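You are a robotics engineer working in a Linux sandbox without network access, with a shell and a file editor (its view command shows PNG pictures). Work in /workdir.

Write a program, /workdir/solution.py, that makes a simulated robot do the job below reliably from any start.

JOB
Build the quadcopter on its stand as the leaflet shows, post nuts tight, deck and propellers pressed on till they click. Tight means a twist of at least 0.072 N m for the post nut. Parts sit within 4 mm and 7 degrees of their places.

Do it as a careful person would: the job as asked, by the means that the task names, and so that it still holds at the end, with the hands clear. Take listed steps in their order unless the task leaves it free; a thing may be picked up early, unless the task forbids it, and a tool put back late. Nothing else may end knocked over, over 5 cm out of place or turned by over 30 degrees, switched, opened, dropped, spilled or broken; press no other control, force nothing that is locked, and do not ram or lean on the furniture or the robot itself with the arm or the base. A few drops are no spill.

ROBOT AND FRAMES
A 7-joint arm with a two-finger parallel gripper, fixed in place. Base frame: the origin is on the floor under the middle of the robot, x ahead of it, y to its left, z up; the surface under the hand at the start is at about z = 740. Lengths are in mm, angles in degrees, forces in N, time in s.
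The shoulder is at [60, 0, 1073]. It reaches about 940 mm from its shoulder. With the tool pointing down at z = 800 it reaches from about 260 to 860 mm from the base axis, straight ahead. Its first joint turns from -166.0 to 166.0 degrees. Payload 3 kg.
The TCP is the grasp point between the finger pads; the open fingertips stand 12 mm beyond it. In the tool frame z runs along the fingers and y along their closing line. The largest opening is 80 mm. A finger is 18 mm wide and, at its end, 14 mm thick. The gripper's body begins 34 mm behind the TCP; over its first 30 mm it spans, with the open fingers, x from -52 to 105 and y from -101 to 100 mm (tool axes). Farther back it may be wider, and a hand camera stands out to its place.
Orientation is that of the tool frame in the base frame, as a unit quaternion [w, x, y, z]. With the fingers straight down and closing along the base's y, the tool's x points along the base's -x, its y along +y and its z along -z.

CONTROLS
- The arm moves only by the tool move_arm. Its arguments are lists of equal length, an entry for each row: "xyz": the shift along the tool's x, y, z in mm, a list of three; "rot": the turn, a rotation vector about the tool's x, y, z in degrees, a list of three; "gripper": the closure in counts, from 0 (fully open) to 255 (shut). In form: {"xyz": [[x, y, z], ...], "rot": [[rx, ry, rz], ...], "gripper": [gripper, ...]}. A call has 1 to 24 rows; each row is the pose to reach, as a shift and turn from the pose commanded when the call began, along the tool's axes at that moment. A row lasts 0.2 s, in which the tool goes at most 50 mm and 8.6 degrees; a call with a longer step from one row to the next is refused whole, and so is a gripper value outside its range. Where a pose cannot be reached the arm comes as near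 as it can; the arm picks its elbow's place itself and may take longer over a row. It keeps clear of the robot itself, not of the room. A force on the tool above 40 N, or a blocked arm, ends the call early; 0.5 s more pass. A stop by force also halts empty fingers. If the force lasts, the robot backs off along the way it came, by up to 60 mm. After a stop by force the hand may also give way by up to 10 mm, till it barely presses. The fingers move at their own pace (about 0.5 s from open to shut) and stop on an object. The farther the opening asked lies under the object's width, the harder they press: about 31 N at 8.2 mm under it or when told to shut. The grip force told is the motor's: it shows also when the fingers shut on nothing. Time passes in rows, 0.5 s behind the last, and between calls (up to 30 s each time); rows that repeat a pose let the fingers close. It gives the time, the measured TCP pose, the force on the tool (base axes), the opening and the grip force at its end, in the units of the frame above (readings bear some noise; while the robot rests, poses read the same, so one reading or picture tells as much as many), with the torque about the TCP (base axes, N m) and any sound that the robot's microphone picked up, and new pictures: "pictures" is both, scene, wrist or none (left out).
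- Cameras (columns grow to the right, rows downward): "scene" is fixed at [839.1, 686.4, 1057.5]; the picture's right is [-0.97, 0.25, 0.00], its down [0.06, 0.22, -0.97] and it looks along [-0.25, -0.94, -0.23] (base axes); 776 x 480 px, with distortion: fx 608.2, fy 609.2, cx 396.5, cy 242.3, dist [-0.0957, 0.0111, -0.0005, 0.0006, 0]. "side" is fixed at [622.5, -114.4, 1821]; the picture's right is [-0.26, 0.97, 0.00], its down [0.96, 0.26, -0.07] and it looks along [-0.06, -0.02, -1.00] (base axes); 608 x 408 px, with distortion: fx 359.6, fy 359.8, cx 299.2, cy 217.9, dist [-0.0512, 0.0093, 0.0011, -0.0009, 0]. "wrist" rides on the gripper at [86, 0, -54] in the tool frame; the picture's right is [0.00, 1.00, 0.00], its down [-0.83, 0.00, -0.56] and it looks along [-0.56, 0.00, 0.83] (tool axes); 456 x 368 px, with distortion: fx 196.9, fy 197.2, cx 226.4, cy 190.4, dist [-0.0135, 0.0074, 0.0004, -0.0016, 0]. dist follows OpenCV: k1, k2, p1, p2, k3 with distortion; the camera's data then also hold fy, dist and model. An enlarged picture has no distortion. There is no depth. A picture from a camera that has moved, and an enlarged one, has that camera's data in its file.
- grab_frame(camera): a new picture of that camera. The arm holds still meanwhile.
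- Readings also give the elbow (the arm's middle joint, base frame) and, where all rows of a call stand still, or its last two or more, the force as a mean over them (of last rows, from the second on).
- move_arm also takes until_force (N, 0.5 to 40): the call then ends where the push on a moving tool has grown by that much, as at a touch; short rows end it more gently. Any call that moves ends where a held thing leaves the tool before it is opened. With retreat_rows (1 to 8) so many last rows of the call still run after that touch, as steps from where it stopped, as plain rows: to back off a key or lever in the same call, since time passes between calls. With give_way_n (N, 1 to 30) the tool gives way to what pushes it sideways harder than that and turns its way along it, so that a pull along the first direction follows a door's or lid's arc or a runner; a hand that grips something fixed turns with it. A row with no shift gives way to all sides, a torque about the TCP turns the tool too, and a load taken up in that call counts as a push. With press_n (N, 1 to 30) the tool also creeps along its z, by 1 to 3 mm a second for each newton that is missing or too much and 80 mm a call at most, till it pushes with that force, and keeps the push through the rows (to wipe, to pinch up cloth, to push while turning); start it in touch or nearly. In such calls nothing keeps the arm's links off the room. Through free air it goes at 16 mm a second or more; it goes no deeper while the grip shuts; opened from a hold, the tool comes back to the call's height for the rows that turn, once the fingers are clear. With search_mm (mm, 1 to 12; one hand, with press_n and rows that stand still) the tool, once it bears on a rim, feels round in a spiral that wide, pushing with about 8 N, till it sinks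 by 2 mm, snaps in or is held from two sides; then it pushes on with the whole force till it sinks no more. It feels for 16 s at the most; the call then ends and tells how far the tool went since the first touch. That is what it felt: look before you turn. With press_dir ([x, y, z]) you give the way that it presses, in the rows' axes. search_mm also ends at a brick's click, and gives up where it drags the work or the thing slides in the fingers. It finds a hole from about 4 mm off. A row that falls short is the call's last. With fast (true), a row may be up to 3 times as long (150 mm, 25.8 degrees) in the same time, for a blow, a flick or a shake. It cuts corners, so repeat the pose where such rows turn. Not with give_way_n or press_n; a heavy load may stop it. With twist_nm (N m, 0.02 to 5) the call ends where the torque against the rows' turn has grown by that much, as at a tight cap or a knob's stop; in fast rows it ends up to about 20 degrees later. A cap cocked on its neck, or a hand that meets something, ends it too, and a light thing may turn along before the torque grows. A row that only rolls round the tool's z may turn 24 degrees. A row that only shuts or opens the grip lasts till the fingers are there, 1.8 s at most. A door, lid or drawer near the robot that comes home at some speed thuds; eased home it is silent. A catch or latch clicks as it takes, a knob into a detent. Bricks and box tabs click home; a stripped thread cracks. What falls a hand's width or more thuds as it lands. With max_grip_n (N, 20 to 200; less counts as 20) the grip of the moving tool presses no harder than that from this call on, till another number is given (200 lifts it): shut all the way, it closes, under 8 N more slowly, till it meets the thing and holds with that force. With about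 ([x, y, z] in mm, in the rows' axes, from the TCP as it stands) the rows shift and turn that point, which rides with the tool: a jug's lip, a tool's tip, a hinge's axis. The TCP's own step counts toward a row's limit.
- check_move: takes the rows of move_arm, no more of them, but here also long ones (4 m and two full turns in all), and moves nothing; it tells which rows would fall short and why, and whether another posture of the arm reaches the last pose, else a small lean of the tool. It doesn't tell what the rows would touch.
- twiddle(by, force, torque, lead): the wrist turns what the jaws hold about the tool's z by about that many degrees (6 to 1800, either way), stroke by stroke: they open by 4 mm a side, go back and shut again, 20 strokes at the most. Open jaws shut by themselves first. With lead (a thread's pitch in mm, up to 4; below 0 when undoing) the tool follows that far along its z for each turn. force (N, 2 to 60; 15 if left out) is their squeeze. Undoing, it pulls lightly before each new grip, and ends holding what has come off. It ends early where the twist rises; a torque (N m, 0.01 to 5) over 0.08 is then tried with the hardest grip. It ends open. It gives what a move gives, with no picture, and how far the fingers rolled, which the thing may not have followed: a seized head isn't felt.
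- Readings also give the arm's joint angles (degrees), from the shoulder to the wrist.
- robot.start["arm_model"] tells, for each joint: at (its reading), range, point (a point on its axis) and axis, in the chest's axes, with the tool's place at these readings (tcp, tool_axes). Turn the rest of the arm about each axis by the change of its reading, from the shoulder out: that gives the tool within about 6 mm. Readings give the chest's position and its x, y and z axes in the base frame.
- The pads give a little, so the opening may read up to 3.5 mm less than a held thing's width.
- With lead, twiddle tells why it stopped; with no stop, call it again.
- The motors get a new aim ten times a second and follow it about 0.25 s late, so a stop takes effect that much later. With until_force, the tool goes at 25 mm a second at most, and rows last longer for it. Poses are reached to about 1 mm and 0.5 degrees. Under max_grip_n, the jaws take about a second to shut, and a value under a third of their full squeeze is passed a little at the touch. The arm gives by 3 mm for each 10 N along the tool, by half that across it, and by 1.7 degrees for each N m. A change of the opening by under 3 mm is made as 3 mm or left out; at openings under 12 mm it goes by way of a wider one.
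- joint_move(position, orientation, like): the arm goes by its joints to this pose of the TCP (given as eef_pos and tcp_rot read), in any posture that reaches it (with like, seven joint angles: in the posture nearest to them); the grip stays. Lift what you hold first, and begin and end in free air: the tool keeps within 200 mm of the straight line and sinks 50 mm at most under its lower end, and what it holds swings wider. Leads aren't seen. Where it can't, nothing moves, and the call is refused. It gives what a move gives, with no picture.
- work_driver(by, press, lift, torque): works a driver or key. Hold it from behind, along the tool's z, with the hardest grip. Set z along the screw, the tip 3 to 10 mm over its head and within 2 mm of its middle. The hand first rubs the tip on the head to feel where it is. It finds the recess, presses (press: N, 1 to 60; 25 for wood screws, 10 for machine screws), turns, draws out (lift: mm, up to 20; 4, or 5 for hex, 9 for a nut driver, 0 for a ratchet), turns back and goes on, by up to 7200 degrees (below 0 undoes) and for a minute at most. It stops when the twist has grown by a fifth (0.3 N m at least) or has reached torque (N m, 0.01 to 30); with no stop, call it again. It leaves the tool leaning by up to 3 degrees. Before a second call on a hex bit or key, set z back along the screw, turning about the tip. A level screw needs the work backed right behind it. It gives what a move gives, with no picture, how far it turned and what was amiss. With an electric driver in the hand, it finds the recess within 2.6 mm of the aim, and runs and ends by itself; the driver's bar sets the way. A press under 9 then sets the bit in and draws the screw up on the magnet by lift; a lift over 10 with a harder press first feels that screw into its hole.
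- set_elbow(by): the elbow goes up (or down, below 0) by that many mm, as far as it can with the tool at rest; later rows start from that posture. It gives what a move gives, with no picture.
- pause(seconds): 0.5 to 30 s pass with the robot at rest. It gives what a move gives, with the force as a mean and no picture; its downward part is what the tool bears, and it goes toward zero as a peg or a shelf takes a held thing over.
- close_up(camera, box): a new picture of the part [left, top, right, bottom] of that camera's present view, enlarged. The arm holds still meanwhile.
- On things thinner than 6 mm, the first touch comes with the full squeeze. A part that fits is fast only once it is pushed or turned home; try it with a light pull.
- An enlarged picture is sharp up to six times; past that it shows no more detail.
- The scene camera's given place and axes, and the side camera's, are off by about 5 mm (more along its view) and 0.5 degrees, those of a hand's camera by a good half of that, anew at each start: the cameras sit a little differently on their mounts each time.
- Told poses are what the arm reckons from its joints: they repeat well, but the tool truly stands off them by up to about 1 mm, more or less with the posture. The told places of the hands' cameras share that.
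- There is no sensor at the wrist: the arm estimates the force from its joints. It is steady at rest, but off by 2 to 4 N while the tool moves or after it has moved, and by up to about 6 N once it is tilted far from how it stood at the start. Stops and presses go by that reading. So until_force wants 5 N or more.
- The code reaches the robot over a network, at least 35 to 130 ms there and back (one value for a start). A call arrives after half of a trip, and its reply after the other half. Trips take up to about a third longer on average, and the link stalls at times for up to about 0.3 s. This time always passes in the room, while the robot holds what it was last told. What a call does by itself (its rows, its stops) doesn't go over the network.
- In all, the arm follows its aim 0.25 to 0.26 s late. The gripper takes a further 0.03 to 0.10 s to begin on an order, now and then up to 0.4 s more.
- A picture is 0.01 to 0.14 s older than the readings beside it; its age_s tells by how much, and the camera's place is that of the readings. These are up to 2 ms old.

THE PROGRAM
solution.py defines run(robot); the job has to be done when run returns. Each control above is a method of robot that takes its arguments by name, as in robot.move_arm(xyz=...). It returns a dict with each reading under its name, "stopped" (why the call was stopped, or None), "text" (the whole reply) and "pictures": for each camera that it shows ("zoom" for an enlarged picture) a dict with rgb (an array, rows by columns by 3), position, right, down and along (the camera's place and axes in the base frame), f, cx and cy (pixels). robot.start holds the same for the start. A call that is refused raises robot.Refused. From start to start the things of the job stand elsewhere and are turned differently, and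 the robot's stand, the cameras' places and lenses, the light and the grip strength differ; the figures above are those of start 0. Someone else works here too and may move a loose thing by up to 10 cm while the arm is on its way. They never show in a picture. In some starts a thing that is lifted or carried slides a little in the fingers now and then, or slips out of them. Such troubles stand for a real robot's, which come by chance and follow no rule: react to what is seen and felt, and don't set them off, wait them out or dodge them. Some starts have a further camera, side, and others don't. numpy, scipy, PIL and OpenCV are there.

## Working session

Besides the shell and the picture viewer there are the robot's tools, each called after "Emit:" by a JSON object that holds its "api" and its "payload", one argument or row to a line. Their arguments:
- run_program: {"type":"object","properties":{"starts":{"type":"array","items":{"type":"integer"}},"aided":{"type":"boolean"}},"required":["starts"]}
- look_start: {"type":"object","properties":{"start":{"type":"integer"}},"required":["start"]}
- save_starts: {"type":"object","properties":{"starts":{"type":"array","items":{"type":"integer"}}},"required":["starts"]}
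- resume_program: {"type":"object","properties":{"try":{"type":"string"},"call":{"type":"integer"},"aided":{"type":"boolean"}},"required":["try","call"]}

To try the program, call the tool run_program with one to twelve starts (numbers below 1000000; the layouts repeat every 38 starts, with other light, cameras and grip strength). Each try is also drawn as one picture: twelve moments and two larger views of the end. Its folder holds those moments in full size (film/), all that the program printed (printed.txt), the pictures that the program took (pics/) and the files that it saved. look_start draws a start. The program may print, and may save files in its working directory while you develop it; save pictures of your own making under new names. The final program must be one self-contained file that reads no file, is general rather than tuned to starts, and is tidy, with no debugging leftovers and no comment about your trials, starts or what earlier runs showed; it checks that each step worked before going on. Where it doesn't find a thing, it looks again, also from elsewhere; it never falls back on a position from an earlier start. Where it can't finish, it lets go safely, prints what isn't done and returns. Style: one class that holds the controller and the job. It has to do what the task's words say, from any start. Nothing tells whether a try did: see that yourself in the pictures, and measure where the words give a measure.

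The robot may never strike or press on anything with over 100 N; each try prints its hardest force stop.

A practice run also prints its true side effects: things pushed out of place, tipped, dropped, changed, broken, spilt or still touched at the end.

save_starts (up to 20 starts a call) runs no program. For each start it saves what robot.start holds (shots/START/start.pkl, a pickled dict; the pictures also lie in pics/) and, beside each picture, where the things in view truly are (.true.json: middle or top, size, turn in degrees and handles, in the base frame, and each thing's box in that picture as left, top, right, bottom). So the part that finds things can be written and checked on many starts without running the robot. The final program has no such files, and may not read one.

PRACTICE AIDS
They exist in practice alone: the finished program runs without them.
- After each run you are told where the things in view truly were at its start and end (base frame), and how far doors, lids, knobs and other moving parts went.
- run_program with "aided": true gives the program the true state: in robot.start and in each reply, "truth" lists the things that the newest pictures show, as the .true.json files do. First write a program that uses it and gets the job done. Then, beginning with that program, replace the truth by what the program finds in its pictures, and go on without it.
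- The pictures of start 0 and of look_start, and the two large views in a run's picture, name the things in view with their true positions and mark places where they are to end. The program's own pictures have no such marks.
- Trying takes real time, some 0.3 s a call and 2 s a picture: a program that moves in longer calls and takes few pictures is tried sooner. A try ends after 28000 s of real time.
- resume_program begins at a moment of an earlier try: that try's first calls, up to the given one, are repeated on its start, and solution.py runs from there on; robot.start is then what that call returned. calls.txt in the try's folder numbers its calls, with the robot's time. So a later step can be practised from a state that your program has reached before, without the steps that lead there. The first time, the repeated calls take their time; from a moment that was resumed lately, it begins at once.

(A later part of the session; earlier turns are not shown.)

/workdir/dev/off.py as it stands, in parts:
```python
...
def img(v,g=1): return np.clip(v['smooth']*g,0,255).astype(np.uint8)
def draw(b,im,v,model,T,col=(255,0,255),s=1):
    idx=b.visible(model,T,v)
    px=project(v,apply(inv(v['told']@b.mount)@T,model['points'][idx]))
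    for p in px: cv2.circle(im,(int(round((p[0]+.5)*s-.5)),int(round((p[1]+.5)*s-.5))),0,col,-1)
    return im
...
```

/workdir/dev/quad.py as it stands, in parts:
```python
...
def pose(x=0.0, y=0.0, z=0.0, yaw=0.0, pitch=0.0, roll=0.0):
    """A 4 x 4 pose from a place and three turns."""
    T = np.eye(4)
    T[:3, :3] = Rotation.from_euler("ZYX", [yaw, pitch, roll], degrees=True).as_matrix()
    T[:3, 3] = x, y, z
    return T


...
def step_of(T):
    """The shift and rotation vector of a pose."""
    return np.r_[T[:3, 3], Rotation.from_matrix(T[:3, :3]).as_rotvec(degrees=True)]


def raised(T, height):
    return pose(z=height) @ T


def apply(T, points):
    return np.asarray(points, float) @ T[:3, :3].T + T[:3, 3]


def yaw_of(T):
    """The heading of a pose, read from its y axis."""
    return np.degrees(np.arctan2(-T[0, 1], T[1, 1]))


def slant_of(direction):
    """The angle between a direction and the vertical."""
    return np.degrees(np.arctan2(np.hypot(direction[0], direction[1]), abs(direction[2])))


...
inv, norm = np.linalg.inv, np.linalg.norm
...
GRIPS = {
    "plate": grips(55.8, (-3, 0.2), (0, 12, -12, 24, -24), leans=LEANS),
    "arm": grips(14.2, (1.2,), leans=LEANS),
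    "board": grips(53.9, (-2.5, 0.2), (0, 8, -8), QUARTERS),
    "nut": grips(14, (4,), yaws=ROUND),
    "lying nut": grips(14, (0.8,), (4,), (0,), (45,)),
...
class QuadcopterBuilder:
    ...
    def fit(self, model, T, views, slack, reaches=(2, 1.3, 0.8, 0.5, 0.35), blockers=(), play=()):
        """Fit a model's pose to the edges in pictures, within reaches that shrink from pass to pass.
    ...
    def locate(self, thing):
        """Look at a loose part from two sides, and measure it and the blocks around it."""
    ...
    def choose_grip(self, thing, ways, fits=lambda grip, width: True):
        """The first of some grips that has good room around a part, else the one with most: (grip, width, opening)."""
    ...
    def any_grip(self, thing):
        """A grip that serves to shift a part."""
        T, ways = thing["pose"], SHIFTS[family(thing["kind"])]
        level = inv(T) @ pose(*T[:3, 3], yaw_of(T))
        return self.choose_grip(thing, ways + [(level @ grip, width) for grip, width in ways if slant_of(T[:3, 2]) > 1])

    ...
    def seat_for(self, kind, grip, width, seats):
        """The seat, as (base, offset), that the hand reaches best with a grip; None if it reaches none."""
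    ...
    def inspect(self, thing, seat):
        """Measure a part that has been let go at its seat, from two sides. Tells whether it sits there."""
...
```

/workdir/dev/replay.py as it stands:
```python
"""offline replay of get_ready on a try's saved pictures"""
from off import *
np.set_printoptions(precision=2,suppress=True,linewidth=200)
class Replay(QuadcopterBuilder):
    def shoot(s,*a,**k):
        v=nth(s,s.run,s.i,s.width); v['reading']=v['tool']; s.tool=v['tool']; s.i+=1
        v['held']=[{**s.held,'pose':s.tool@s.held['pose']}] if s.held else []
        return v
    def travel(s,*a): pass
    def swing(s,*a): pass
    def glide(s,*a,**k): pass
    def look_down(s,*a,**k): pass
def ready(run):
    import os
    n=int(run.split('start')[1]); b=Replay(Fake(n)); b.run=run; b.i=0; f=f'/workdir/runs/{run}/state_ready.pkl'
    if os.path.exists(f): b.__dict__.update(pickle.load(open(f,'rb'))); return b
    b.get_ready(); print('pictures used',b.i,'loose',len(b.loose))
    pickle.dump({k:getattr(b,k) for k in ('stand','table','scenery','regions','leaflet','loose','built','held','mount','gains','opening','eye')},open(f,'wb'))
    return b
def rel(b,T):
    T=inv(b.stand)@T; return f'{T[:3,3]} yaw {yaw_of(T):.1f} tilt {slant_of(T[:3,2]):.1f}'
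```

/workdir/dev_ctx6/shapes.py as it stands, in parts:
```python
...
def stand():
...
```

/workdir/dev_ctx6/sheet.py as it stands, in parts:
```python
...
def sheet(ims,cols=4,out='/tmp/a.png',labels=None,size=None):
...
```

```bash
cd /workdir; sed -n 345,385p dev/p2.py; cat dev/off.py; cat /tmp/t6.py; cat dev/mk.sh dev/par.sh dev/last.py dev/lg.sh; ls runs | tr '\n' ' '; df -h /workdir | tail -1
```

```text
        return {"smooth": smooth, "tone": np.log(smooth + 25), "told": told, "f": picture["f"], "masks": {},
                "centre": np.array([picture["cx"], picture["cy"]]), "tool": self.tool, "reading": reading,
                "width": self.width, "held": held}

    def viewpoint(self, point, distance, yaw, slant, lean=0.0):
        """The tool pose from which the camera sees a point at a distance and slant, with the tool leaning so."""
        tool = pose(yaw=yaw, pitch=lean) @ DOWN
        sight = apply(pose(yaw=yaw, pitch=-slant), (0, 0, -distance))
        tool[:3, 3] = np.asarray(point) - sight - tool[:3, :3] @ self.eye[:3, 3]
        return tool

    def look_down(self, point, distance, aims, away=0):
        """Bring the camera over a point by the first (slant, lean) aim that has room, turning by about an angle."""
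        cloud = self.obstacles()
        turns = sorted(range(-180, 180, 30), key=lambda turn: abs(abs(turn) - away))
        for (slant, lean), turn in itertools.product(aims, turns):
            tool = self.viewpoint(point, distance, yaw_of(self.tool) + turn, slant, lean)
            joints = self.posture(tool) if self.room(tool, self.width, cloud, carried=True) > 25 else None
            if joints is not None and abs(joints[6] - self.joints[6]) < 200:
                return self.travel(tool)
        raise Setback("no place to look from")

    def balance(self, view):
        """Set the colour gains so that the mat, the bluest large thing in a picture, has its known colour."""
        pixels = view["smooth"][::3, ::3].reshape(-1, 3)
        pixels = pixels[pixels.min(1) > 60]
        if len(pixels) > 500:
            order = np.argsort(pixels[:, 2] / pixels[:, 0])
            self.gains = MAT_COLOUR / np.median(pixels[order[int(0.75 * len(order)):int(0.95 * len(order))]], axis=0)
            view["masks"] = {}

    def mask(self, view, colour):
        """Where a picture shows a colour; never on the fingers."""
        masks = view["masks"]
        if not masks:
            masks["hsv"] = cv2.cvtColor((view["smooth"] * self.gains).astype(np.float32), cv2.COLOR_RGB2HSV)
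            masks["fingers"] = np.zeros(view["smooth"].shape[:2], np.uint8)
            for points, _ in finger_shape(view["width"]):
                outline = project(view, apply(inv(view["told"] @ self.mount) @ view["tool"], points))
                cv2.fillConvexPoly(masks["fingers"], cv2.convexHull(outline.astype(np.int32)), 1)
        if colour not in masks:
import sys,pickle,json,numpy as np,cv2
sys.path.insert(0,'/workdir/dev')
from quad import *
from sheet import sheet
class Fake:
    def __init__(s,n=0):
        s.start=pickle.load(open(f'/workdir/shots/{n}/start.pkl','rb'))
def fat(v):
    v=dict(v); v['smooth']=v['smooth'].astype(np.float32); v['tone']=np.log(v['smooth']+25); v['masks']={}; return v
_b=None
def load(path,n=0):
    global _b
    if _b is None: _b=QuadcopterBuilder(Fake(n))
    d=pickle.load(open(path,'rb'))
    b=_b; b.stand=d['stand']; b.mount=d['mount']; b.gains=d['gains']; b.table=b.stand[2,3]
    return b,[fat(v) for v in d['views']],d
def img(v,g=1): return np.clip(v['smooth']*g,0,255).astype(np.uint8)
def draw(b,im,v,model,T,col=(255,0,255),s=1):
    idx=b.visible(model,T,v)
    px=project(v,apply(inv(v['told']@b.mount)@T,model['points'][idx]))
    for p in px: cv2.circle(im,(int(round((p[0]+.5)*s-.5)),int(round((p[1]+.5)*s-.5))),0,col,-1)
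    return im
def mosaic(b,vs,s=0.6,X=(300,-480),Y=(-620,620),z=0):
    xs=np.arange(X[0],X[1],-1/s)[::-1]; ys=np.arange(Y[0],Y[1],1/s)
    gx,gy=np.meshgrid(xs,ys,indexing='ij')
    P=apply(b.stand,np.c_[gx.ravel(),gy.ravel(),np.full(gx.size,z)])
    out=np.zeros((gx.size,3),np.uint8); best=np.full(gx.size,1e9)
    for v in vs:
        cam=v['told']@b.mount
        px=project(v,apply(inv(cam),P)).astype(np.float32)
        ok=(px>1).all(1)&(px[:,0]<454)&(px[:,1]<371)
        d=norm(P[:,:2]-cam[:2,3],axis=1); m=ok&(d<best)
        im=cv2.remap(img(v,b.gains),px.reshape(*gx.shape,2),None,cv2.INTER_LINEAR).reshape(-1,3)
        out[m]=im[m]; best[m]=d[m]
    return out.reshape(*gx.shape,3)
import glob
K={'frame plate':'plate','red motor arm':'red arm','black motor arm':'black arm','power board':'power board','autopilot board':'autopilot','flight camera':'camera','small battery':'battery','post nut':'nut','battery deck':'deck','orange propeller':'orange propeller','white propeller':'white propeller'}
def truth(n):
    T={}
    for f in glob.glob(f'/workdir/shots/{n}/pics/*.true.json'):
        for t in json.load(open(f))['things']: T[tuple(t['centre'])]=t
    return [dict(t,kind=K[t['name']]) for t in T.values()]
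def mid(b,kind,T):
    c=b.models[kind]['corners']; return apply(T,(c.min(0)+c.max(0))/2)
def world(b,vs,s=0.52):
    im=mosaic(b,vs,s).copy()
    def put(P,col):
        q=apply(inv(b.stand),P)
        for p,c in zip(q,col): cv2.circle(im,(int((p[1]+620)*s),int((p[0]+480)*s)),0,tuple(int(x) for x in c),-1)
    S=b.scenery[np.argsort(b.scenery[:,2])]
    put(S,cv2.applyColorMap(np.clip((S[:,2]-740)*3.5,0,255).astype(np.uint8),cv2.COLORMAP_TURBO)[:,0,::-1])
    for t in b.loose:
        P=b.cloud(t)[::4]; put(P,[(0,255,0)]*len(P))
        p=apply(inv(b.stand),t['pose'][:3,3]); cv2.putText(im,t['kind'][:3],(int((p[1]+620)*s)+6,int((p[0]+480)*s)-6),0,.35,(255,255,255),1)
    return im
def builder():
    global _b
    if _b is None: _b=QuadcopterBuilder(Fake(0))
    return _b
def helds(run):
    L=[]
    with open(f'/workdir/runs/{run}/held.pkl','rb') as f:
        while True:
            try: d=pickle.load(f)
            except EOFError: return L
            d['smooth']=cv2.GaussianBlur(d['rgb'].astype(np.float32),(0,0),0.7); d['tone']=np.log(d['smooth']+25); d['masks']={}; d['held']=[]; L.append(d)
def restore(run,tag):
    b=builder(); b.__dict__.update(pickle.load(open(f'/workdir/runs/{run}/state_{tag}.pkl','rb')))
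    n=int(run.split('start')[1])
    try:
        s=pickle.load(open(f'/workdir/shots/{n}/start.pkl','rb')); arm=s['arm_model']
        b.arm={k:np.array(arm[k],float) for k in ('at','range','point','axis')}; b.arm['axis']/=norm(b.arm['axis'],axis=1)[:,None]; b.arm['point']+=s['chest position']
        b.arm['tool']=b.frame(np.add(arm['tcp'],s['chest position']),arm['tool_axes']); b.shoulder=b.arm['point'][0]; b.note(s)
    except FileNotFoundError: pass
    return b
def plan_view(b,s=0.7,extra=()):
    im=np.full((int(800*s),int(1240*s),3),40,np.uint8)
    def px(P): q=apply(inv(b.stand),P); return np.c_[(q[:,1]+620)*s,(q[:,0]+480)*s].astype(int)
    for key,col in (('table',(110,90,50)),('mat',(70,90,110))):
        for p in px(apply(b.stand,GRID[b.regions[key]])): cv2.circle(im,tuple(p),2,col,-1)
    S=b.scenery[np.argsort(b.scenery[:,2])]
    for p,c in zip(px(S),cv2.applyColorMap(np.clip((S[:,2]-740)*3.5,0,255).astype(np.uint8),cv2.COLORMAP_TURBO)[:,0,::-1]): cv2.circle(im,tuple(p),1,c.tolist(),-1)
    for t in b.loose+b.built+[{'kind':'stand','pose':b.stand}]:
        for p in px(b.cloud(t)): cv2.circle(im,tuple(p),0,(0,255,0),-1)
        p=px(t['pose'][None,:3,3])[0]; cv2.putText(im,t['kind'][:3],(p[0]+6,p[1]-6),0,.4,(255,255,255),1)
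    for p in px(np.array(extra).reshape(-1,3)): cv2.circle(im,tuple(p),3,(255,0,255),-1)
    c=px(b.shoulder[None])[0]
    for r in (295,790): cv2.circle(im,tuple(c),int(r*s),(200,200,200),1)
    return im
def views_of(run): return [fat(v) for v in pickle.load(open(f'/workdir/runs/{run}/views.pkl','rb'))]
def pic(b,run,n,width=80):
    j=json.load(open(f'/workdir/runs/{run}/pics/{n:03d}_zoom.json')); rgb=cv2.imread(f'/workdir/runs/{run}/pics/{n:03d}_zoom.png')[:,:,::-1]
    told=b.frame(j['position'],[j[k] for k in ('right','down','along')]); sm=cv2.GaussianBlur(rgb.astype(np.float32),(0,0),0.7)
    return {'smooth':sm,'tone':np.log(sm+25),'told':told,'f':j['f'],'masks':{},'centre':np.array([j['cx'],j['cy']]),'tool':told@inv(b.eye),'width':width,'held':[]}
def pics_before(b,run,n,k=2):
    ns=sorted(int(f.split('/')[-1].split('_')[0]) for f in glob.glob(f'/workdir/runs/{run}/pics/*_zoom.png'))
    return [pic(b,run,m) for m in [m for m in ns if m<=n][-k:]]
def dots(b,im,v,P,col):
    for p in project(v,apply(inv(v['told']@b.mount),P)):
        if abs(p).max()<5000: cv2.circle(im,(int(p[0]),int(p[1])),1,col,-1)
    return im
def pics_before(b,run,n,k=2):
    ns=sorted(int(f.split('/')[-1].split('_')[0]) for f in glob.glob(f'/workdir/runs/{run}/pics/*_zoom.png'))
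    calls=[int(l.split()[0]) for l in open(f'/workdir/runs/{run}/calls.txt') if 'close_up' in l]
    return [pic(b,run,m) for m in [m for m,c in zip(ns,calls) if c<=n][-k:]]
def nth(b,run,i,width=80):
    ns=sorted(int(f.split('/')[-1].split('_')[0]) for f in glob.glob(f'/workdir/runs/{run}/pics/*_zoom.png'))
    return pic(b,run,ns[i],width)
def fresh(run):
    """a builder with the start's own camera, from the try's first wrist picture"""
    b=QuadcopterBuilder(Fake(0)); return b
from replay import *
b=ready('021_start27')
for t in b.loose:
    if 'prop' in t['kind']: print(t['kind'],rel(b,t['pose']))
t=max([t for t in b.loose if t['kind']=='orange propeller'],key=lambda t:(inv(b.stand)@t['pose'])[0,3])
b.loose=[t]
print('before',b.any_grip(t) is not None)
n=len(b.scenery); b.width=40; b.i=267; b.locate(t); print(rel(b,t['pose']),len(b.scenery)-n,'after',b.any_grip(t) is not None)
c=b.scenery[norm(b.scenery[:,:2]-b.middle(t)[:2],axis=1)<75]; print(np.round(apply(inv(t['pose']),c)).astype(int).tolist()[:80])
b.i=267; vs=[b.shoot(),b.shoot()]; ims=[]
for v in vs:
    im=img(v).copy(); dots(b,im,v,c,(255,0,255)); ims.append(im)
ims.append(cv2.resize(plan_view(b),(456,373)))
sheet(ims,3)
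#!/bin/bash
cd /workdir/dev; cat p1.py p2.py p3.py p4.py p5.py > quad.py
#!/bin/bash
# par.sh script args... : splits args over two processes
s=$1; shift; a=(); b=(); i=0; for x in "$@"; do if ((i++%2)); then b+=($x); else a+=($x); fi; done
timeout 500 /workdir/dev/py $s "${a[@]}" >/tmp/p1.txt 2>&1 & timeout 500 /workdir/dev/py $s "${b[@]}" >/tmp/p2.txt 2>&1; wait; cat /tmp/p1.txt /tmp/p2.txt
"""last.py RUN from to [step cols width]: the program's pictures by their order"""
import sys,glob,cv2,numpy as np
run=sys.argv[1]; a,b=int(sys.argv[2]),int(sys.argv[3]); st,cols,w=[int(x) for x in sys.argv[4:7]] if len(sys.argv)>4 else (1,4,340)
fs=sorted(glob.glob(f'/workdir/runs/{run}/pics/*_zoom.png'),key=lambda f:int(f.split('/')[-1].split('_')[0]))
calls=[l.split() for l in open(f'/workdir/runs/{run}/calls.txt') if 'close_up' in l]
ims=[]
for i in list(range(len(fs)))[a:b or None:st]:
    im=cv2.resize(cv2.imread(fs[i]),(w,w*373//456),interpolation=cv2.INTER_AREA); cv2.putText(im,f'{i} c{calls[i][0]} t{calls[i][1]}',(3,14),0,.45,(0,255,255),1); ims.append(im)
while len(ims)%cols: ims.append(ims[0]*0)
cv2.imwrite('/tmp/a.png',np.vstack([np.hstack(ims[i:i+cols]) for i in range(0,len(ims),cols)])); print(len(fs))
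#!/bin/bash
# lg.sh RUN : filtered log
grep -v "key: joints\|key: mean\|key: stop\|drift\|SAVE\|^  File\|^    [a-z~^]\|^ *~*\^*~*$" /workdir/runs/$1/log.txt | cut -c1-${2:-185}
002_start0 003_start0 004_start7 005_start7 006_start7 007_start16 007_start7 008_start0 008_start1 008_start10 008_start11 008_start2 008_start3 008_start4 008_start5 008_start6 008_start7 008_start8 008_start9 009_start4 009_start7 010_start1 010_start2 010_start4 010_start7 011_start1 011_start2 011_start4 011_start7 012_start2 013_start0 013_start1 013_start10 013_start11 013_start2 013_start3 013_start5 013_start6 013_start8 013_start9 014_start0 014_start1 014_start10 014_start11 014_start2 014_start3 014_start4 014_start5 014_start6 014_start7 014_start8 014_start9 015_start11 015_start4 015_start5 015_start8 016_start2 016_start9 017_start0 017_start1 017_start10 017_start12 017_start13 017_start14 017_start15 017_start2 017_start3 017_start6 017_start7 017_start9 018_start13 018_start17 018_start18 018_start19 018_start20 018_start21 018_start22 018_start23 018_start24 018_start25 018_start48 018_start52 020_start20 020_start38 020_start39 020_start40 020_start41 020_start42 020_start43 020_start44 020_start45 020_start46 020_start47 020_start48 021_start26 021_start27 021_start28 021_start29 021_start30 021_start31 021_start32 021_start33 021_start34 021_start35 021_start36 021_start37 /dev/vda        252G  8.1G   74G  10% /
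```

```bash
cd /workdir; ls /tmp/t*.py; cat > /tmp/t7.py <<'E'
from replay import *
b=ready('021_start26')
plate={'kind':'plate','pose':b.stand@pose(z=19.3)}
b.loose=[t for t in b.loose if t['kind']!='plate']
b.i=30; b.width=60; print(b.inspect(plate,b.stand@pose(z=19.3)),rel(b,plate['pose']))
b.built=[plate]
seat=plate['pose']@pose(yaw=45)@pose(58.15,0,3.2)
b.width=19; b.i=40; vs=[b.shoot(),b.shoot()]
m=b.models['red arm']
for name,g in [('0',np.eye(4)),('z4',pose(z=4)),('x5',pose(x=5)),('x-5',pose(x=-5)),('y5',pose(y=5)),('y-5',pose(y=-5)),('p6',pose(z=5,pitch=6)),('p-6',pose(z=5,pitch=-6))]:
    for vv in (vs,vs[:1],vs[1:]):
        T,sh=b.fit(m,seat@g,vv,(2,2,2,2,2,2),(2.5,1.7,1.1,0.7,0.5),b.built); print(name,len(vv),round(sh,2),step_of(inv(seat)@T))
T,sh=b.fit(m,seat,vs,(2,2,2,2,2,2),(2.5,1.7,1.1,0.7,0.5),b.built)
ims=[img(v,1.3) for v in vs]+[draw(b,img(v,1.3).copy(),v,m,T) for v in vs]
sheet(ims,2)
E
dev/py /tmp/t7.py
```

```text
/tmp/t.py
/tmp/t1.py
/tmp/t2.py
/tmp/t3.py
/tmp/t4.py
/tmp/t5.py
/tmp/t6.py
/tmp/tidy.py
True [-0.46  0.5  18.88] yaw 0.4 tilt 0.6
0 2 0.57 [-0.78 -0.86 -0.62 -0.99  0.97 -0.47]
0 1 0.54 [-0.18 -0.35  0.84 -0.52  0.56 -0.84]
0 1 0.68 [-0.78 -0.91 -0.61 -1.18  0.23 -0.74]
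z4 2 0.48 [-0.32 -0.34  1.5  -1.16  0.15 -0.89]
z4 1 0.5 [ 0.15 -0.31  1.68 -0.8  -0.38 -0.83]
z4 1 0.39 [-0.04 -0.82  3.07 -0.12  0.12  0.36]
x5 2 0.35 [ 4.88 -0.72  0.16 -0.33  0.14 -0.02]
x5 1 0.38 [ 4.92 -0.19  0.43 -0.17  0.31 -0.63]
x5 1 0.36 [ 4.08 -0.04 -0.53  0.97  0.34  0.36]
x-5 2 0.36 [-4.36 -0.68 -0.12 -0.78 -0.66 -0.43]
x-5 1 0.39 [-4.46 -0.25  0.39 -0.48 -0.09 -0.83]
x-5 1 0.36 [-4.28 -0.56 -0.09 -0.08 -0.07 -0.13]
y5 2 0.29 [-0.58  4.41  0.38 -1.37  1.37  0.33]
y5 1 0.32 [-0.06  4.64  0.96 -0.53  0.74  0.5 ]
y5 1 0.26 [-0.28  4.27  0.88 -0.86 -0.    0.15]
y-5 2 0.3 [-0.39 -4.93  0.61 -1.06  0.1   0.11]
y-5 1 0.33 [-0.46 -5.05  0.6  -0.15  0.76 -0.27]
y-5 1 0.26 [-0.3  -4.95  0.64 -0.23 -0.75  0.41]
p6 2 0.48 [-0.81 -0.82  3.81 -0.04  5.81  0.21]
p6 1 0.48 [-0.83 -0.25  4.9  -0.72  6.35 -0.64]
p6 1 0.5 [-0.71 -0.91  4.26  0.66  6.63  0.32]
p-6 2 0.38 [ 0.7  -0.3   3.87 -0.98 -6.94 -0.39]
p-6 1 0.41 [-0.07 -0.11  4.15 -0.27 -5.86 -0.74]
p-6 1 0.36 [ 0.7  -0.39  4.28 -0.25 -6.11  0.15]
```

```bash
cd /workdir; for r in runs/018_* runs/020_*; do grep -h "inspect" $r/log.txt | awk -v r=$r '{k=$4; for(i=1;i<=NF;i++) if($i=="shown") print k,$(i+1)}'; done | sort | awk '{a[$1]=a[$1]" "$2} END{for(k in a) print k, a[k]}' | cut -c1-260
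```

```text
orange  0.69 0.73 0.76 0.78 0.80 0.80 0.80 0.81 0.82 0.84 0.85 0.85 0.85 0.86 0.87 0.87 0.87 0.87 0.87 0.88 0.88 0.88 0.89 0.89 0.90 0.90 0.91 0.91 0.91 0.91 0.91 0.92 0.92 0.92 0.92 0.92 0.92 0.93 0.93 0.93 0.93 0.94 0.94
camera  0.82 0.85 0.87 0.91 0.91 0.95 0.95 0.95 0.96 0.96 0.96 0.97 0.98 0.98 0.98 0.98 0.98 0.99 0.99 0.99 0.99 0.99
battery  0.68 0.69 0.71 0.73 0.76 0.78 0.82 0.83 0.85 0.85 0.85 0.86 0.87 0.89 0.91 0.92 0.92 0.92 0.92 0.92 0.92 0.96
autopilot  0.83 0.85 0.85 0.85 0.86 0.87 0.87 0.88 0.89 0.90 0.90 0.91 0.91 0.92 0.92 0.92 0.92 0.92 0.92 0.93 0.94 0.95
nut  0.79 0.79 0.81 0.84 0.84 0.85 0.85 0.85 0.86 0.87 0.87 0.87 0.87 0.87 0.88 0.88 0.88 0.88 0.88 0.88 0.88 0.88 0.88 0.88 0.89 0.89 0.89 0.89 0.89 0.89 0.89 0.89 0.89 0.89 0.89 0.89 0.89 0.89 0.89 0.90 0.90 0.90 0.90 0.90 0.90 0.90 0.90 0.90 0.90 0.90 0.90 
red  0.63 0.69 0.69 0.69 0.71 0.71 0.72 0.75 0.75 0.75 0.75 0.77 0.77 0.77 0.77 0.77 0.77 0.78 0.78 0.78 0.78 0.78 0.78 0.79 0.79 0.79 0.79 0.79 0.79 0.79 0.79 0.79 0.80 0.80 0.80 0.80 0.81 0.81 0.81 0.82 0.83 0.83 0.84 0.84 0.85
white  0.61 0.70 0.70 0.72 0.73 0.73 0.73 0.73 0.74 0.76 0.76 0.77 0.77 0.82 0.82 0.84 0.84 0.84 0.85 0.85 0.85 0.86 0.86 0.86 0.86 0.87 0.87 0.87 0.87 0.88 0.89 0.90 0.91 0.91 0.91 0.91 0.91 0.91 0.91 0.91 0.92 0.92 0.92 0.94
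plate  0.82 0.83 0.84 0.84 0.85 0.85 0.86 0.87 0.87 0.87 0.88 0.88 0.88 0.88 0.88 0.89 0.89 0.90 0.90 0.90 0.90 0.91 0.92
power  0.73 0.83 0.83 0.83 0.84 0.85 0.86 0.86 0.86 0.87 0.87 0.87 0.87 0.88 0.88 0.88 0.89 0.90 0.90 0.91 0.91 0.92
deck  0.58 0.63 0.64 0.69 0.69 0.78 0.82 0.82 0.82 0.82 0.82 0.83 0.84 0.86 0.86 0.87 0.87 0.87 0.87 0.89 0.89 0.91
black  0.67 0.69 0.70 0.71 0.71 0.71 0.71 0.72 0.72 0.73 0.74 0.74 0.75 0.75 0.75 0.75 0.75 0.75 0.75 0.76 0.76 0.76 0.76 0.76 0.76 0.76 0.76 0.77 0.77 0.77 0.77 0.77 0.77 0.78 0.78 0.78 0.78 0.78 0.78 0.79 0.79 0.80 0.80 0.85
```

View /tmp/a.png

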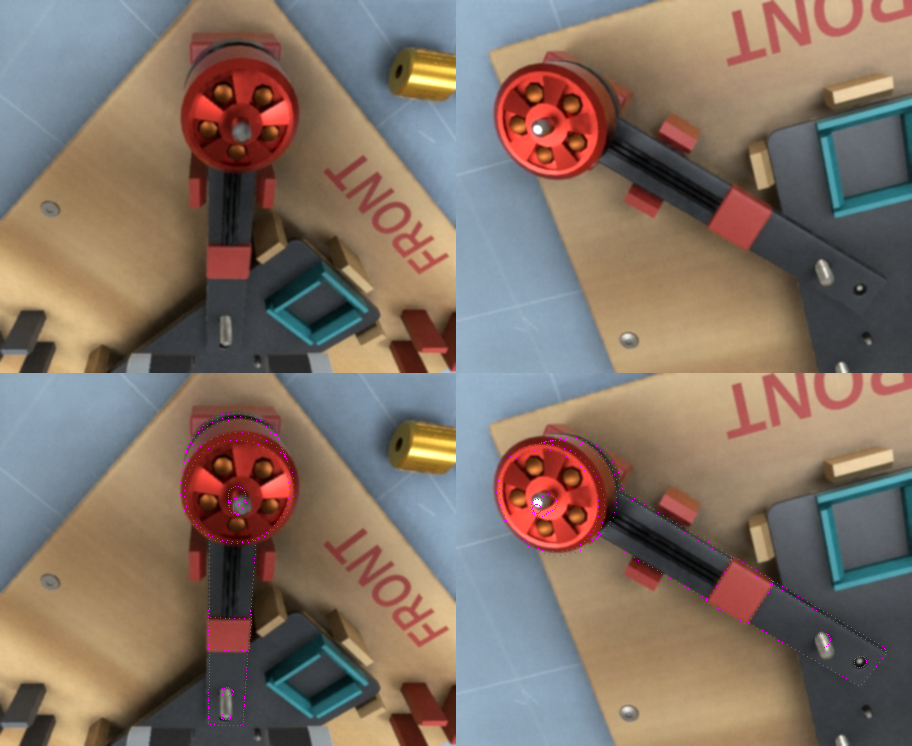

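```bash
cd /workdir; grep -H -B1 "SETBACK the .* slipped" runs/01[5-9]*/log.txt runs/020*/log.txt | grep -v "^--" | cut -c1-210; for n in 31 32 35; do echo $n; cat runs/021_start$n/printed.txt; done; grep -c . runs/021_start35/calls.txt; head -3 runs/021_start35/calls.txt
```

```text
runs/016_start2/log.txt-[71 t94]    STOP: stopped in row 4: the held thing left the tool; the commanded pose is now the measured one F [0.5 0.2 0.3] w 0.0 at [-126.99 -269.15   61.04] yaw -180.0 tilt 0.0
runs/016_start2/log.txt:[72 t96] SETBACK the plate slipped out of the fingers
runs/016_start2/log.txt-[264 t327]    STOP: stopped in row 3: the held thing left the tool; the commanded pose is now the measured one F [-0.1 -0.4  0.6] w 0.0 at [ -62.05 -163.42   58.29] yaw -180.0 tilt 0.0
runs/016_start2/log.txt:[265 t328] SETBACK the black arm slipped out of the fingers
runs/017_start1/log.txt-[477 t721]    STOP: the held thing left the tool; the commanded pose is now the measured one F [ 0.1 -0.6  1. ] w 0.0 at [ 131.47 -180.13   65.59] yaw -180.0 tilt 0.0
runs/017_start1/log.txt:[478 t722] SETBACK the nut slipped out of the fingers
runs/017_start1/log.txt-[984 t1772]    key: heard thud
runs/017_start1/log.txt:[985 t1773] SETBACK the orange propeller slipped out of the fingers
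runs/017_start1/log.txt-[1006 t1799]    STOP: stopped in row 3: the held thing left the tool; the commanded pose is now the measured one F [-0.3  2.2 -0.4] w 0.0 at [-140.65  188.5    61.35] yaw -180.0 tilt 0.0
runs/017_start1/log.txt:[1007 t1800] SETBACK the white propeller slipped out of the fingers
runs/017_start12/log.txt-[70 t87]    STOP: stopped in row 4: the held thing left the tool; the commanded pose is now the measured one F [1.3 0.5 0.2] w 0.0 at [ -61.59 -214.94   55.17] yaw -180.0 tilt 0.2
runs/017_start12/log.txt:[71 t89] SETBACK the plate slipped out of the fingers
runs/017_start13/log.txt-[533 t968]   held lying nut w 27.6 d [-0.12  0.03  0.08] dp [-0.26 -0.31 -0.24] fits 1 shown 0.81 o078 TRUE [-0.7  0.8 -0.4] tilt 92
runs/017_start13/log.txt:[538 t975] SETBACK the lying nut slipped out of the fingers
runs/018_start24/log.txt-[74 t104]    STOP: the held thing left the tool; the commanded pose is now the measured one F [ 2.2 -1.2  1.7] w 0.0 at [-73.88 -65.55  76.35] yaw 135.1 tilt 0.0
runs/018_start24/log.txt:[75 t106] SETBACK the plate slipped out of the fingers
runs/018_start24/log.txt-[129 t169]    STOP: the held thing left the tool; the commanded pose is now the measured one F [ 1.5  0.5 -1.2] w 0.0 at [ -31.78 -179.64   56.08] yaw 135.1 tilt 0.0
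runs/018_start24/log.txt:[130 t171] SETBACK the plate slipped out of the fingers
runs/018_start52/log.txt-[141 t198]    STOP: stopped in row 4: the held thing left the tool; the commanded pose is now the measured one F [ 0.6  1.3 -1.1] w 0.0 at [ 146.51 -173.96   58.21] yaw -135.0 tilt 0.2
runs/018_start52/log.txt:[142 t199] SETBACK the red arm slipped out of the fingers
runs/020_start43/log.txt-[120 t154]    STOP: the held thing left the tool; the commanded pose is now the measured one F [ 0.7 -0.6  0.3] w 0.0 at [113.79 -67.92  68.95] yaw -180.0 tilt 0.0
runs/020_start43/log.txt:[121 t156] SETBACK the red arm slipped out of the fingers
runs/020_start44/log.txt-[798 t1545]    STOP: the held thing left the tool; the commanded pose is now the measured one F [-1.6  1.6  1.4] w 0.0 at [-55.23 203.32  74.46] yaw -179.9 tilt 0.1
runs/020_start44/log.txt:[799 t1546] SETBACK the autopilot slipped out of the fingers
runs/020_start45/log.txt-[178 t234]    key: heard thud, thud
runs/020_start45/log.txt:[178 t234] SETBACK the red arm slipped out of the fingers
31
Trying again: the fingers did not get the plate
Trying again: the plate slipped out of the fingers
The quadcopter is built.
32
Trying again: the black arm slipped out of the fingers
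Trying again: the lying nut has moved
The quadcopter is built.
35
Trying again: the red arm has moved
Trying again: the red arm slipped out of the fingers
Trying again: the black arm slipped out of the fingers
Trying again: the orange propeller slipped out of the fingers
Trying again: the fingers did not get the orange propeller
Trying again: the fingers did not get the orange propeller
The quadcopter is built.
1286
1 2.2 s move_arm
2 4.2 s joint_move
3 5.8 s pause
```

```bash
cd /workdir; cat runs/021_start30/printed.txt; ls runs/021_start30 | head; dev/py dev/last.py 021_start30 20 44 1 6 250
```

```text
Trying again: the fingers did not get the plate
Trying again: the fingers did not get the plate
The quadcopter is built.
calls.txt
film
film.png
pics
printed.txt
solution.py
280
```

View /tmp/a.png

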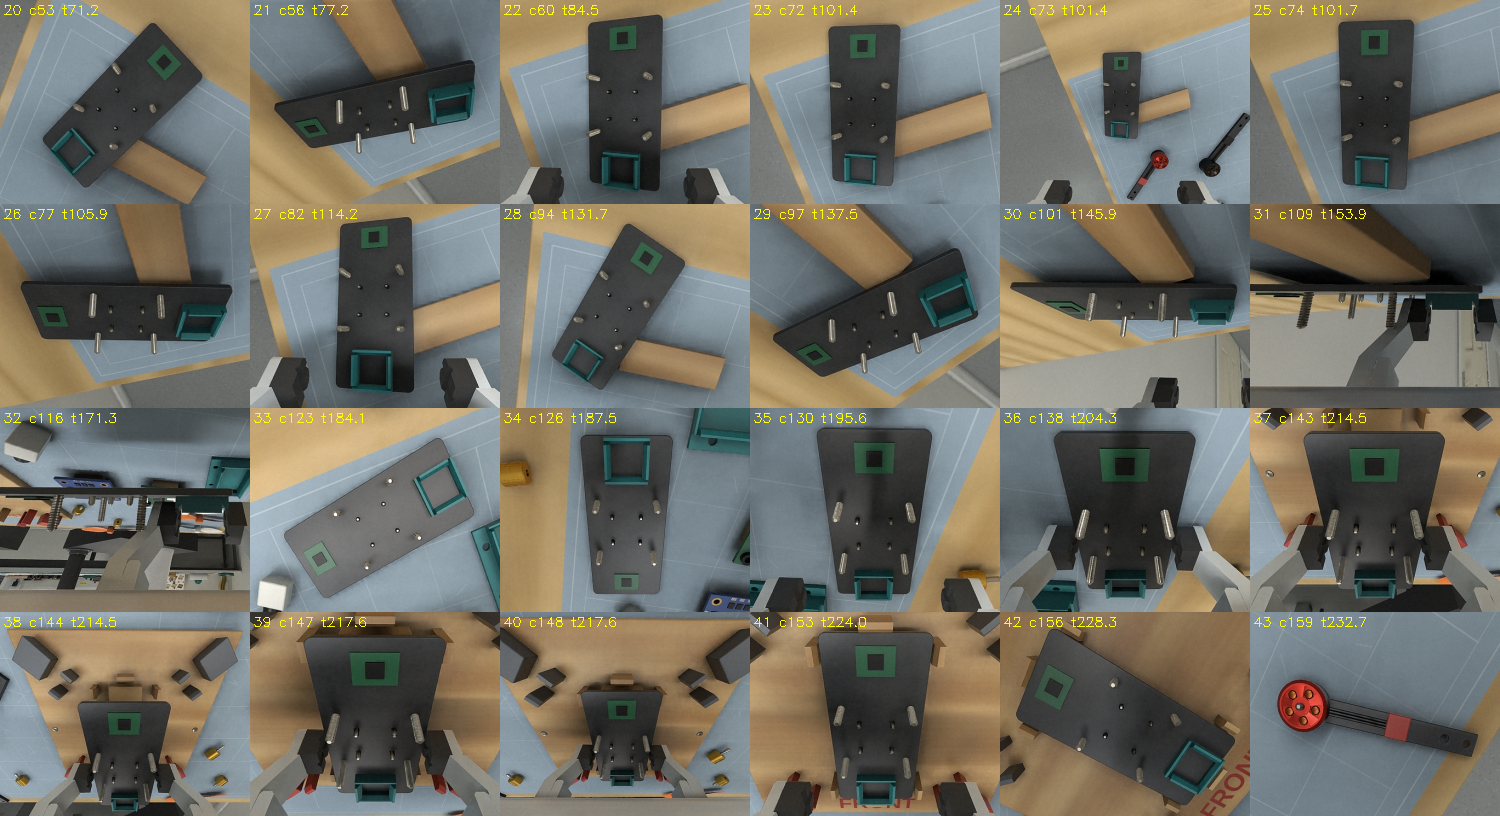

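```bash
cd /workdir; cat > /tmp/t8.py <<'E'
from replay import *
b=ready('021_start30')
t=[t for t in b.loose if t['kind']=='plate'][0]
seats=[({'kind':'stand','pose':b.stand},pose(z=19.3))]
ims=[]
for i in (20,23):
    b.i=i; b.width=80; b.locate(t); print(b.i,rel(b,t['pose']),'table',b.table)
    way=b.choose_grip(t,GRIPS['plate'],lambda g,w:b.seat_for('plate',g,w,seats) is not None)
    print('plan',None if way is None else (way[0][:3,3],yaw_of(way[0]),slant_of(way[0][:3,2]),way[1:]))
    way=way or b.any_grip(t)
    g=way[0]; print(g[:3,3],yaw_of(g),slant_of(g[:3,2]),way[1:],'tool slant',slant_of((t['pose']@g)[:3,2]))
    tool=t['pose']@g
    print('tips z',apply(tool,[(x,y,12) for x in (-9,9) for y in (-way[2]/2-14,-way[2]/2,-28,28,way[2]/2)])[:,2]-b.table)
    print('plate edges z',apply(t['pose'],[(g[0,3],y,z) for y in (-27.9,27.9) for z in (0,3)])[:,2]-b.table)
    b.i-=2
    for k in range(3):
        v=b.shoot(); ims.append(draw(b,img(v).copy(),v,b.models['plate'],t['pose']))
    print('actual tool at hover',step_of(inv(raised(tool,45))@b.tool))
sheet(ims,3)
E
dev/py /tmp/t8.py
```

```text
pictures used 20 loose 17
22 [-145.66 -311.81    7.61] yaw -17.4 tilt 17.2 table 739.952809272845
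plan None
[43.23  3.52 11.28] 0.034087725579090664 34.2728873000416 (55.8, 65.8) tool slant 29.999999999999986
tips z [ 4.77  4.77  4.77  4.77  4.77 13.77 13.77 13.77 13.77 13.77]
plate edges z [-0.4   2.47 16.1  18.96]
actual tool at hover [1.27 0.61 0.35 0.14 0.02 0.12]
27 [-148.99 -319.81    5.84] yaw -18.5 tilt 13.5 table 739.952809272845
plan None
[46.36  3.53 14.65] 0.020323303785574193 43.808488388272686 (55.8, 65.8) tool slant 42.0
tips z [ 6.21  6.21  6.21  6.21  6.21 18.25 18.25 18.25 18.25 18.25]
plate edges z [-0.43  2.48 12.58 15.5 ]
actual tool at hover [ 0.33  0.44  0.4   0.02  0.08 -0.22]
```

View /tmp/a.png

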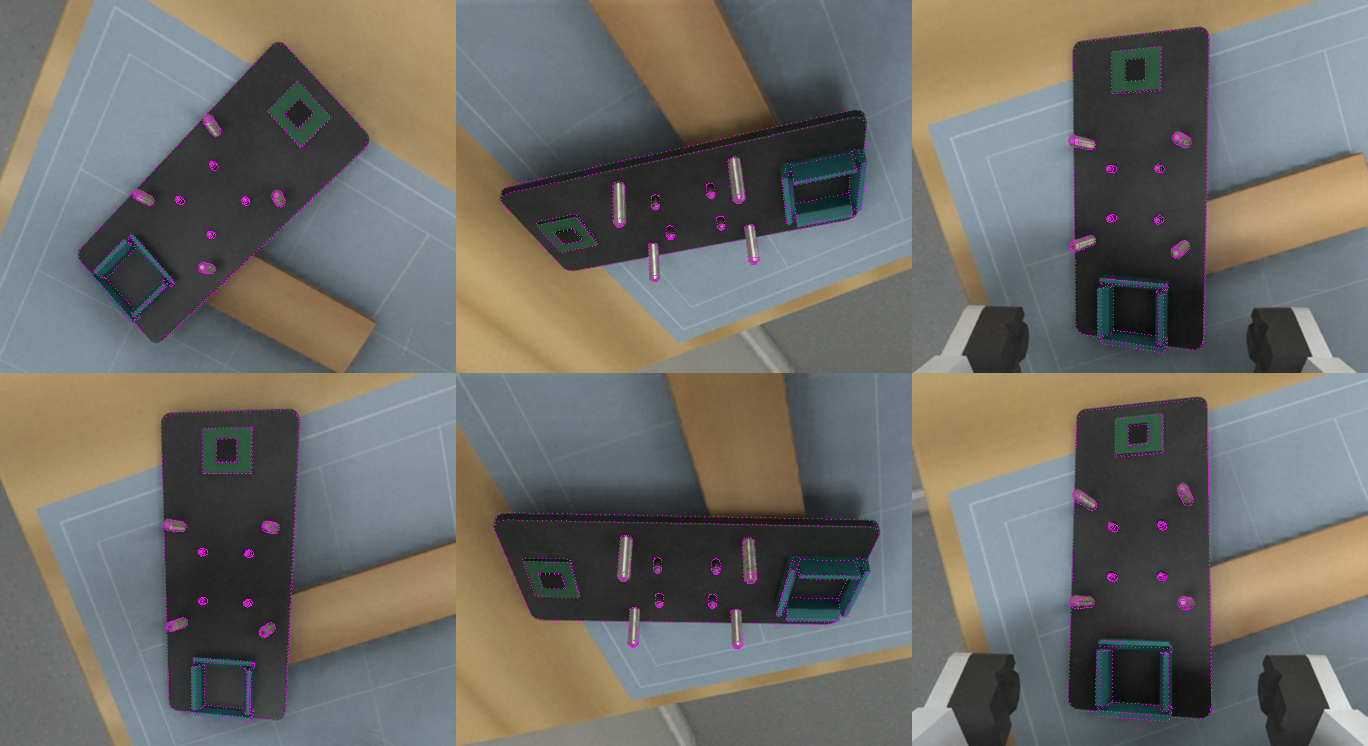

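```bash
cd /workdir; dev/py dev/last.py 021_start31 20 38 1 6 250; cp /tmp/a.png /tmp/b.png; dev/py dev/last.py 021_start35 -48 -18 1 6 250
```

```text
304
298
```

View /tmp/b.png

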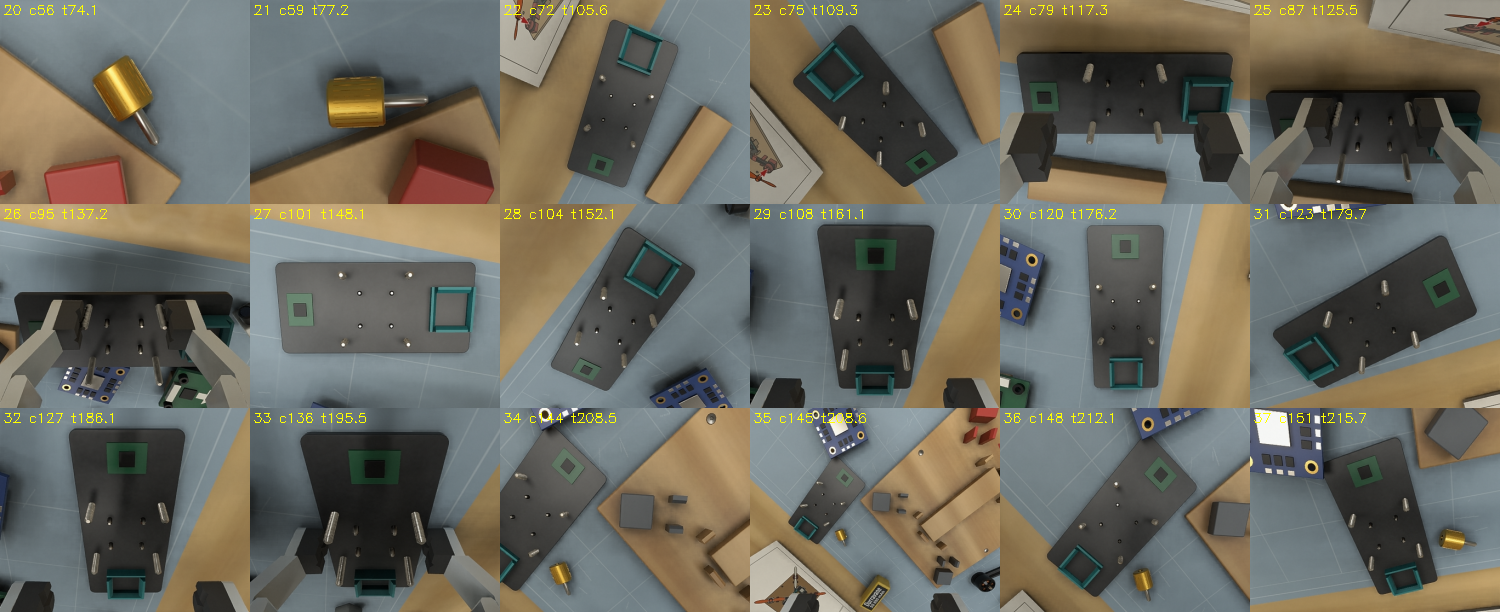

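View /tmp/a.png

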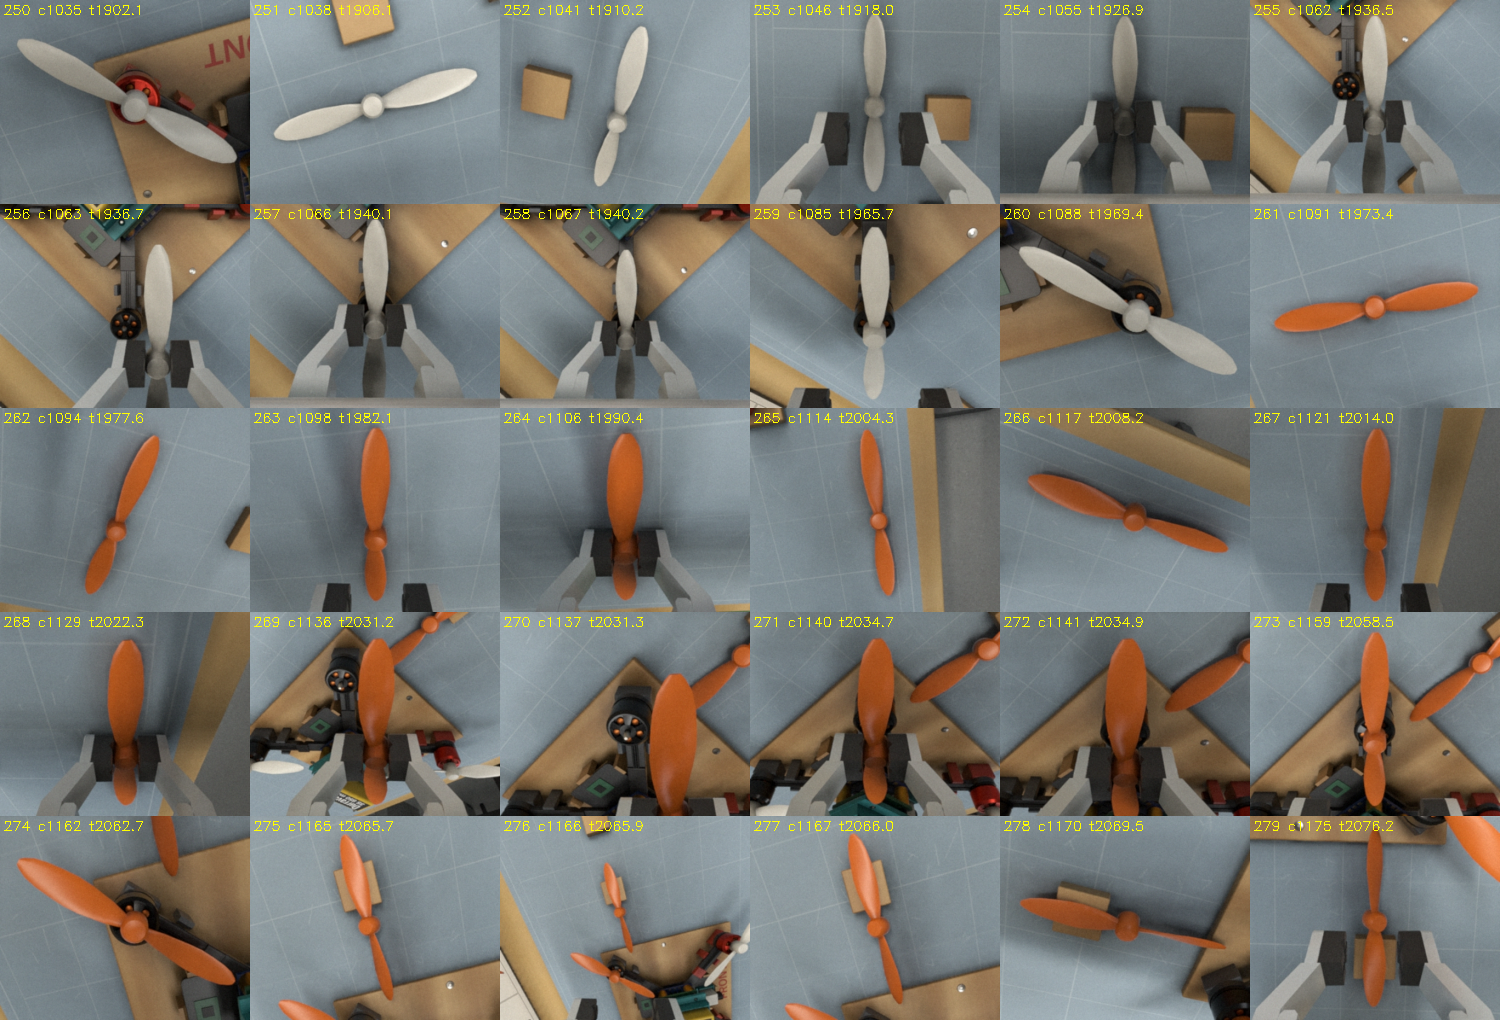

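```bash
cd /workdir; dev/py dev/last.py 021_start35 279 297 1 6 250
```

```text
298
```

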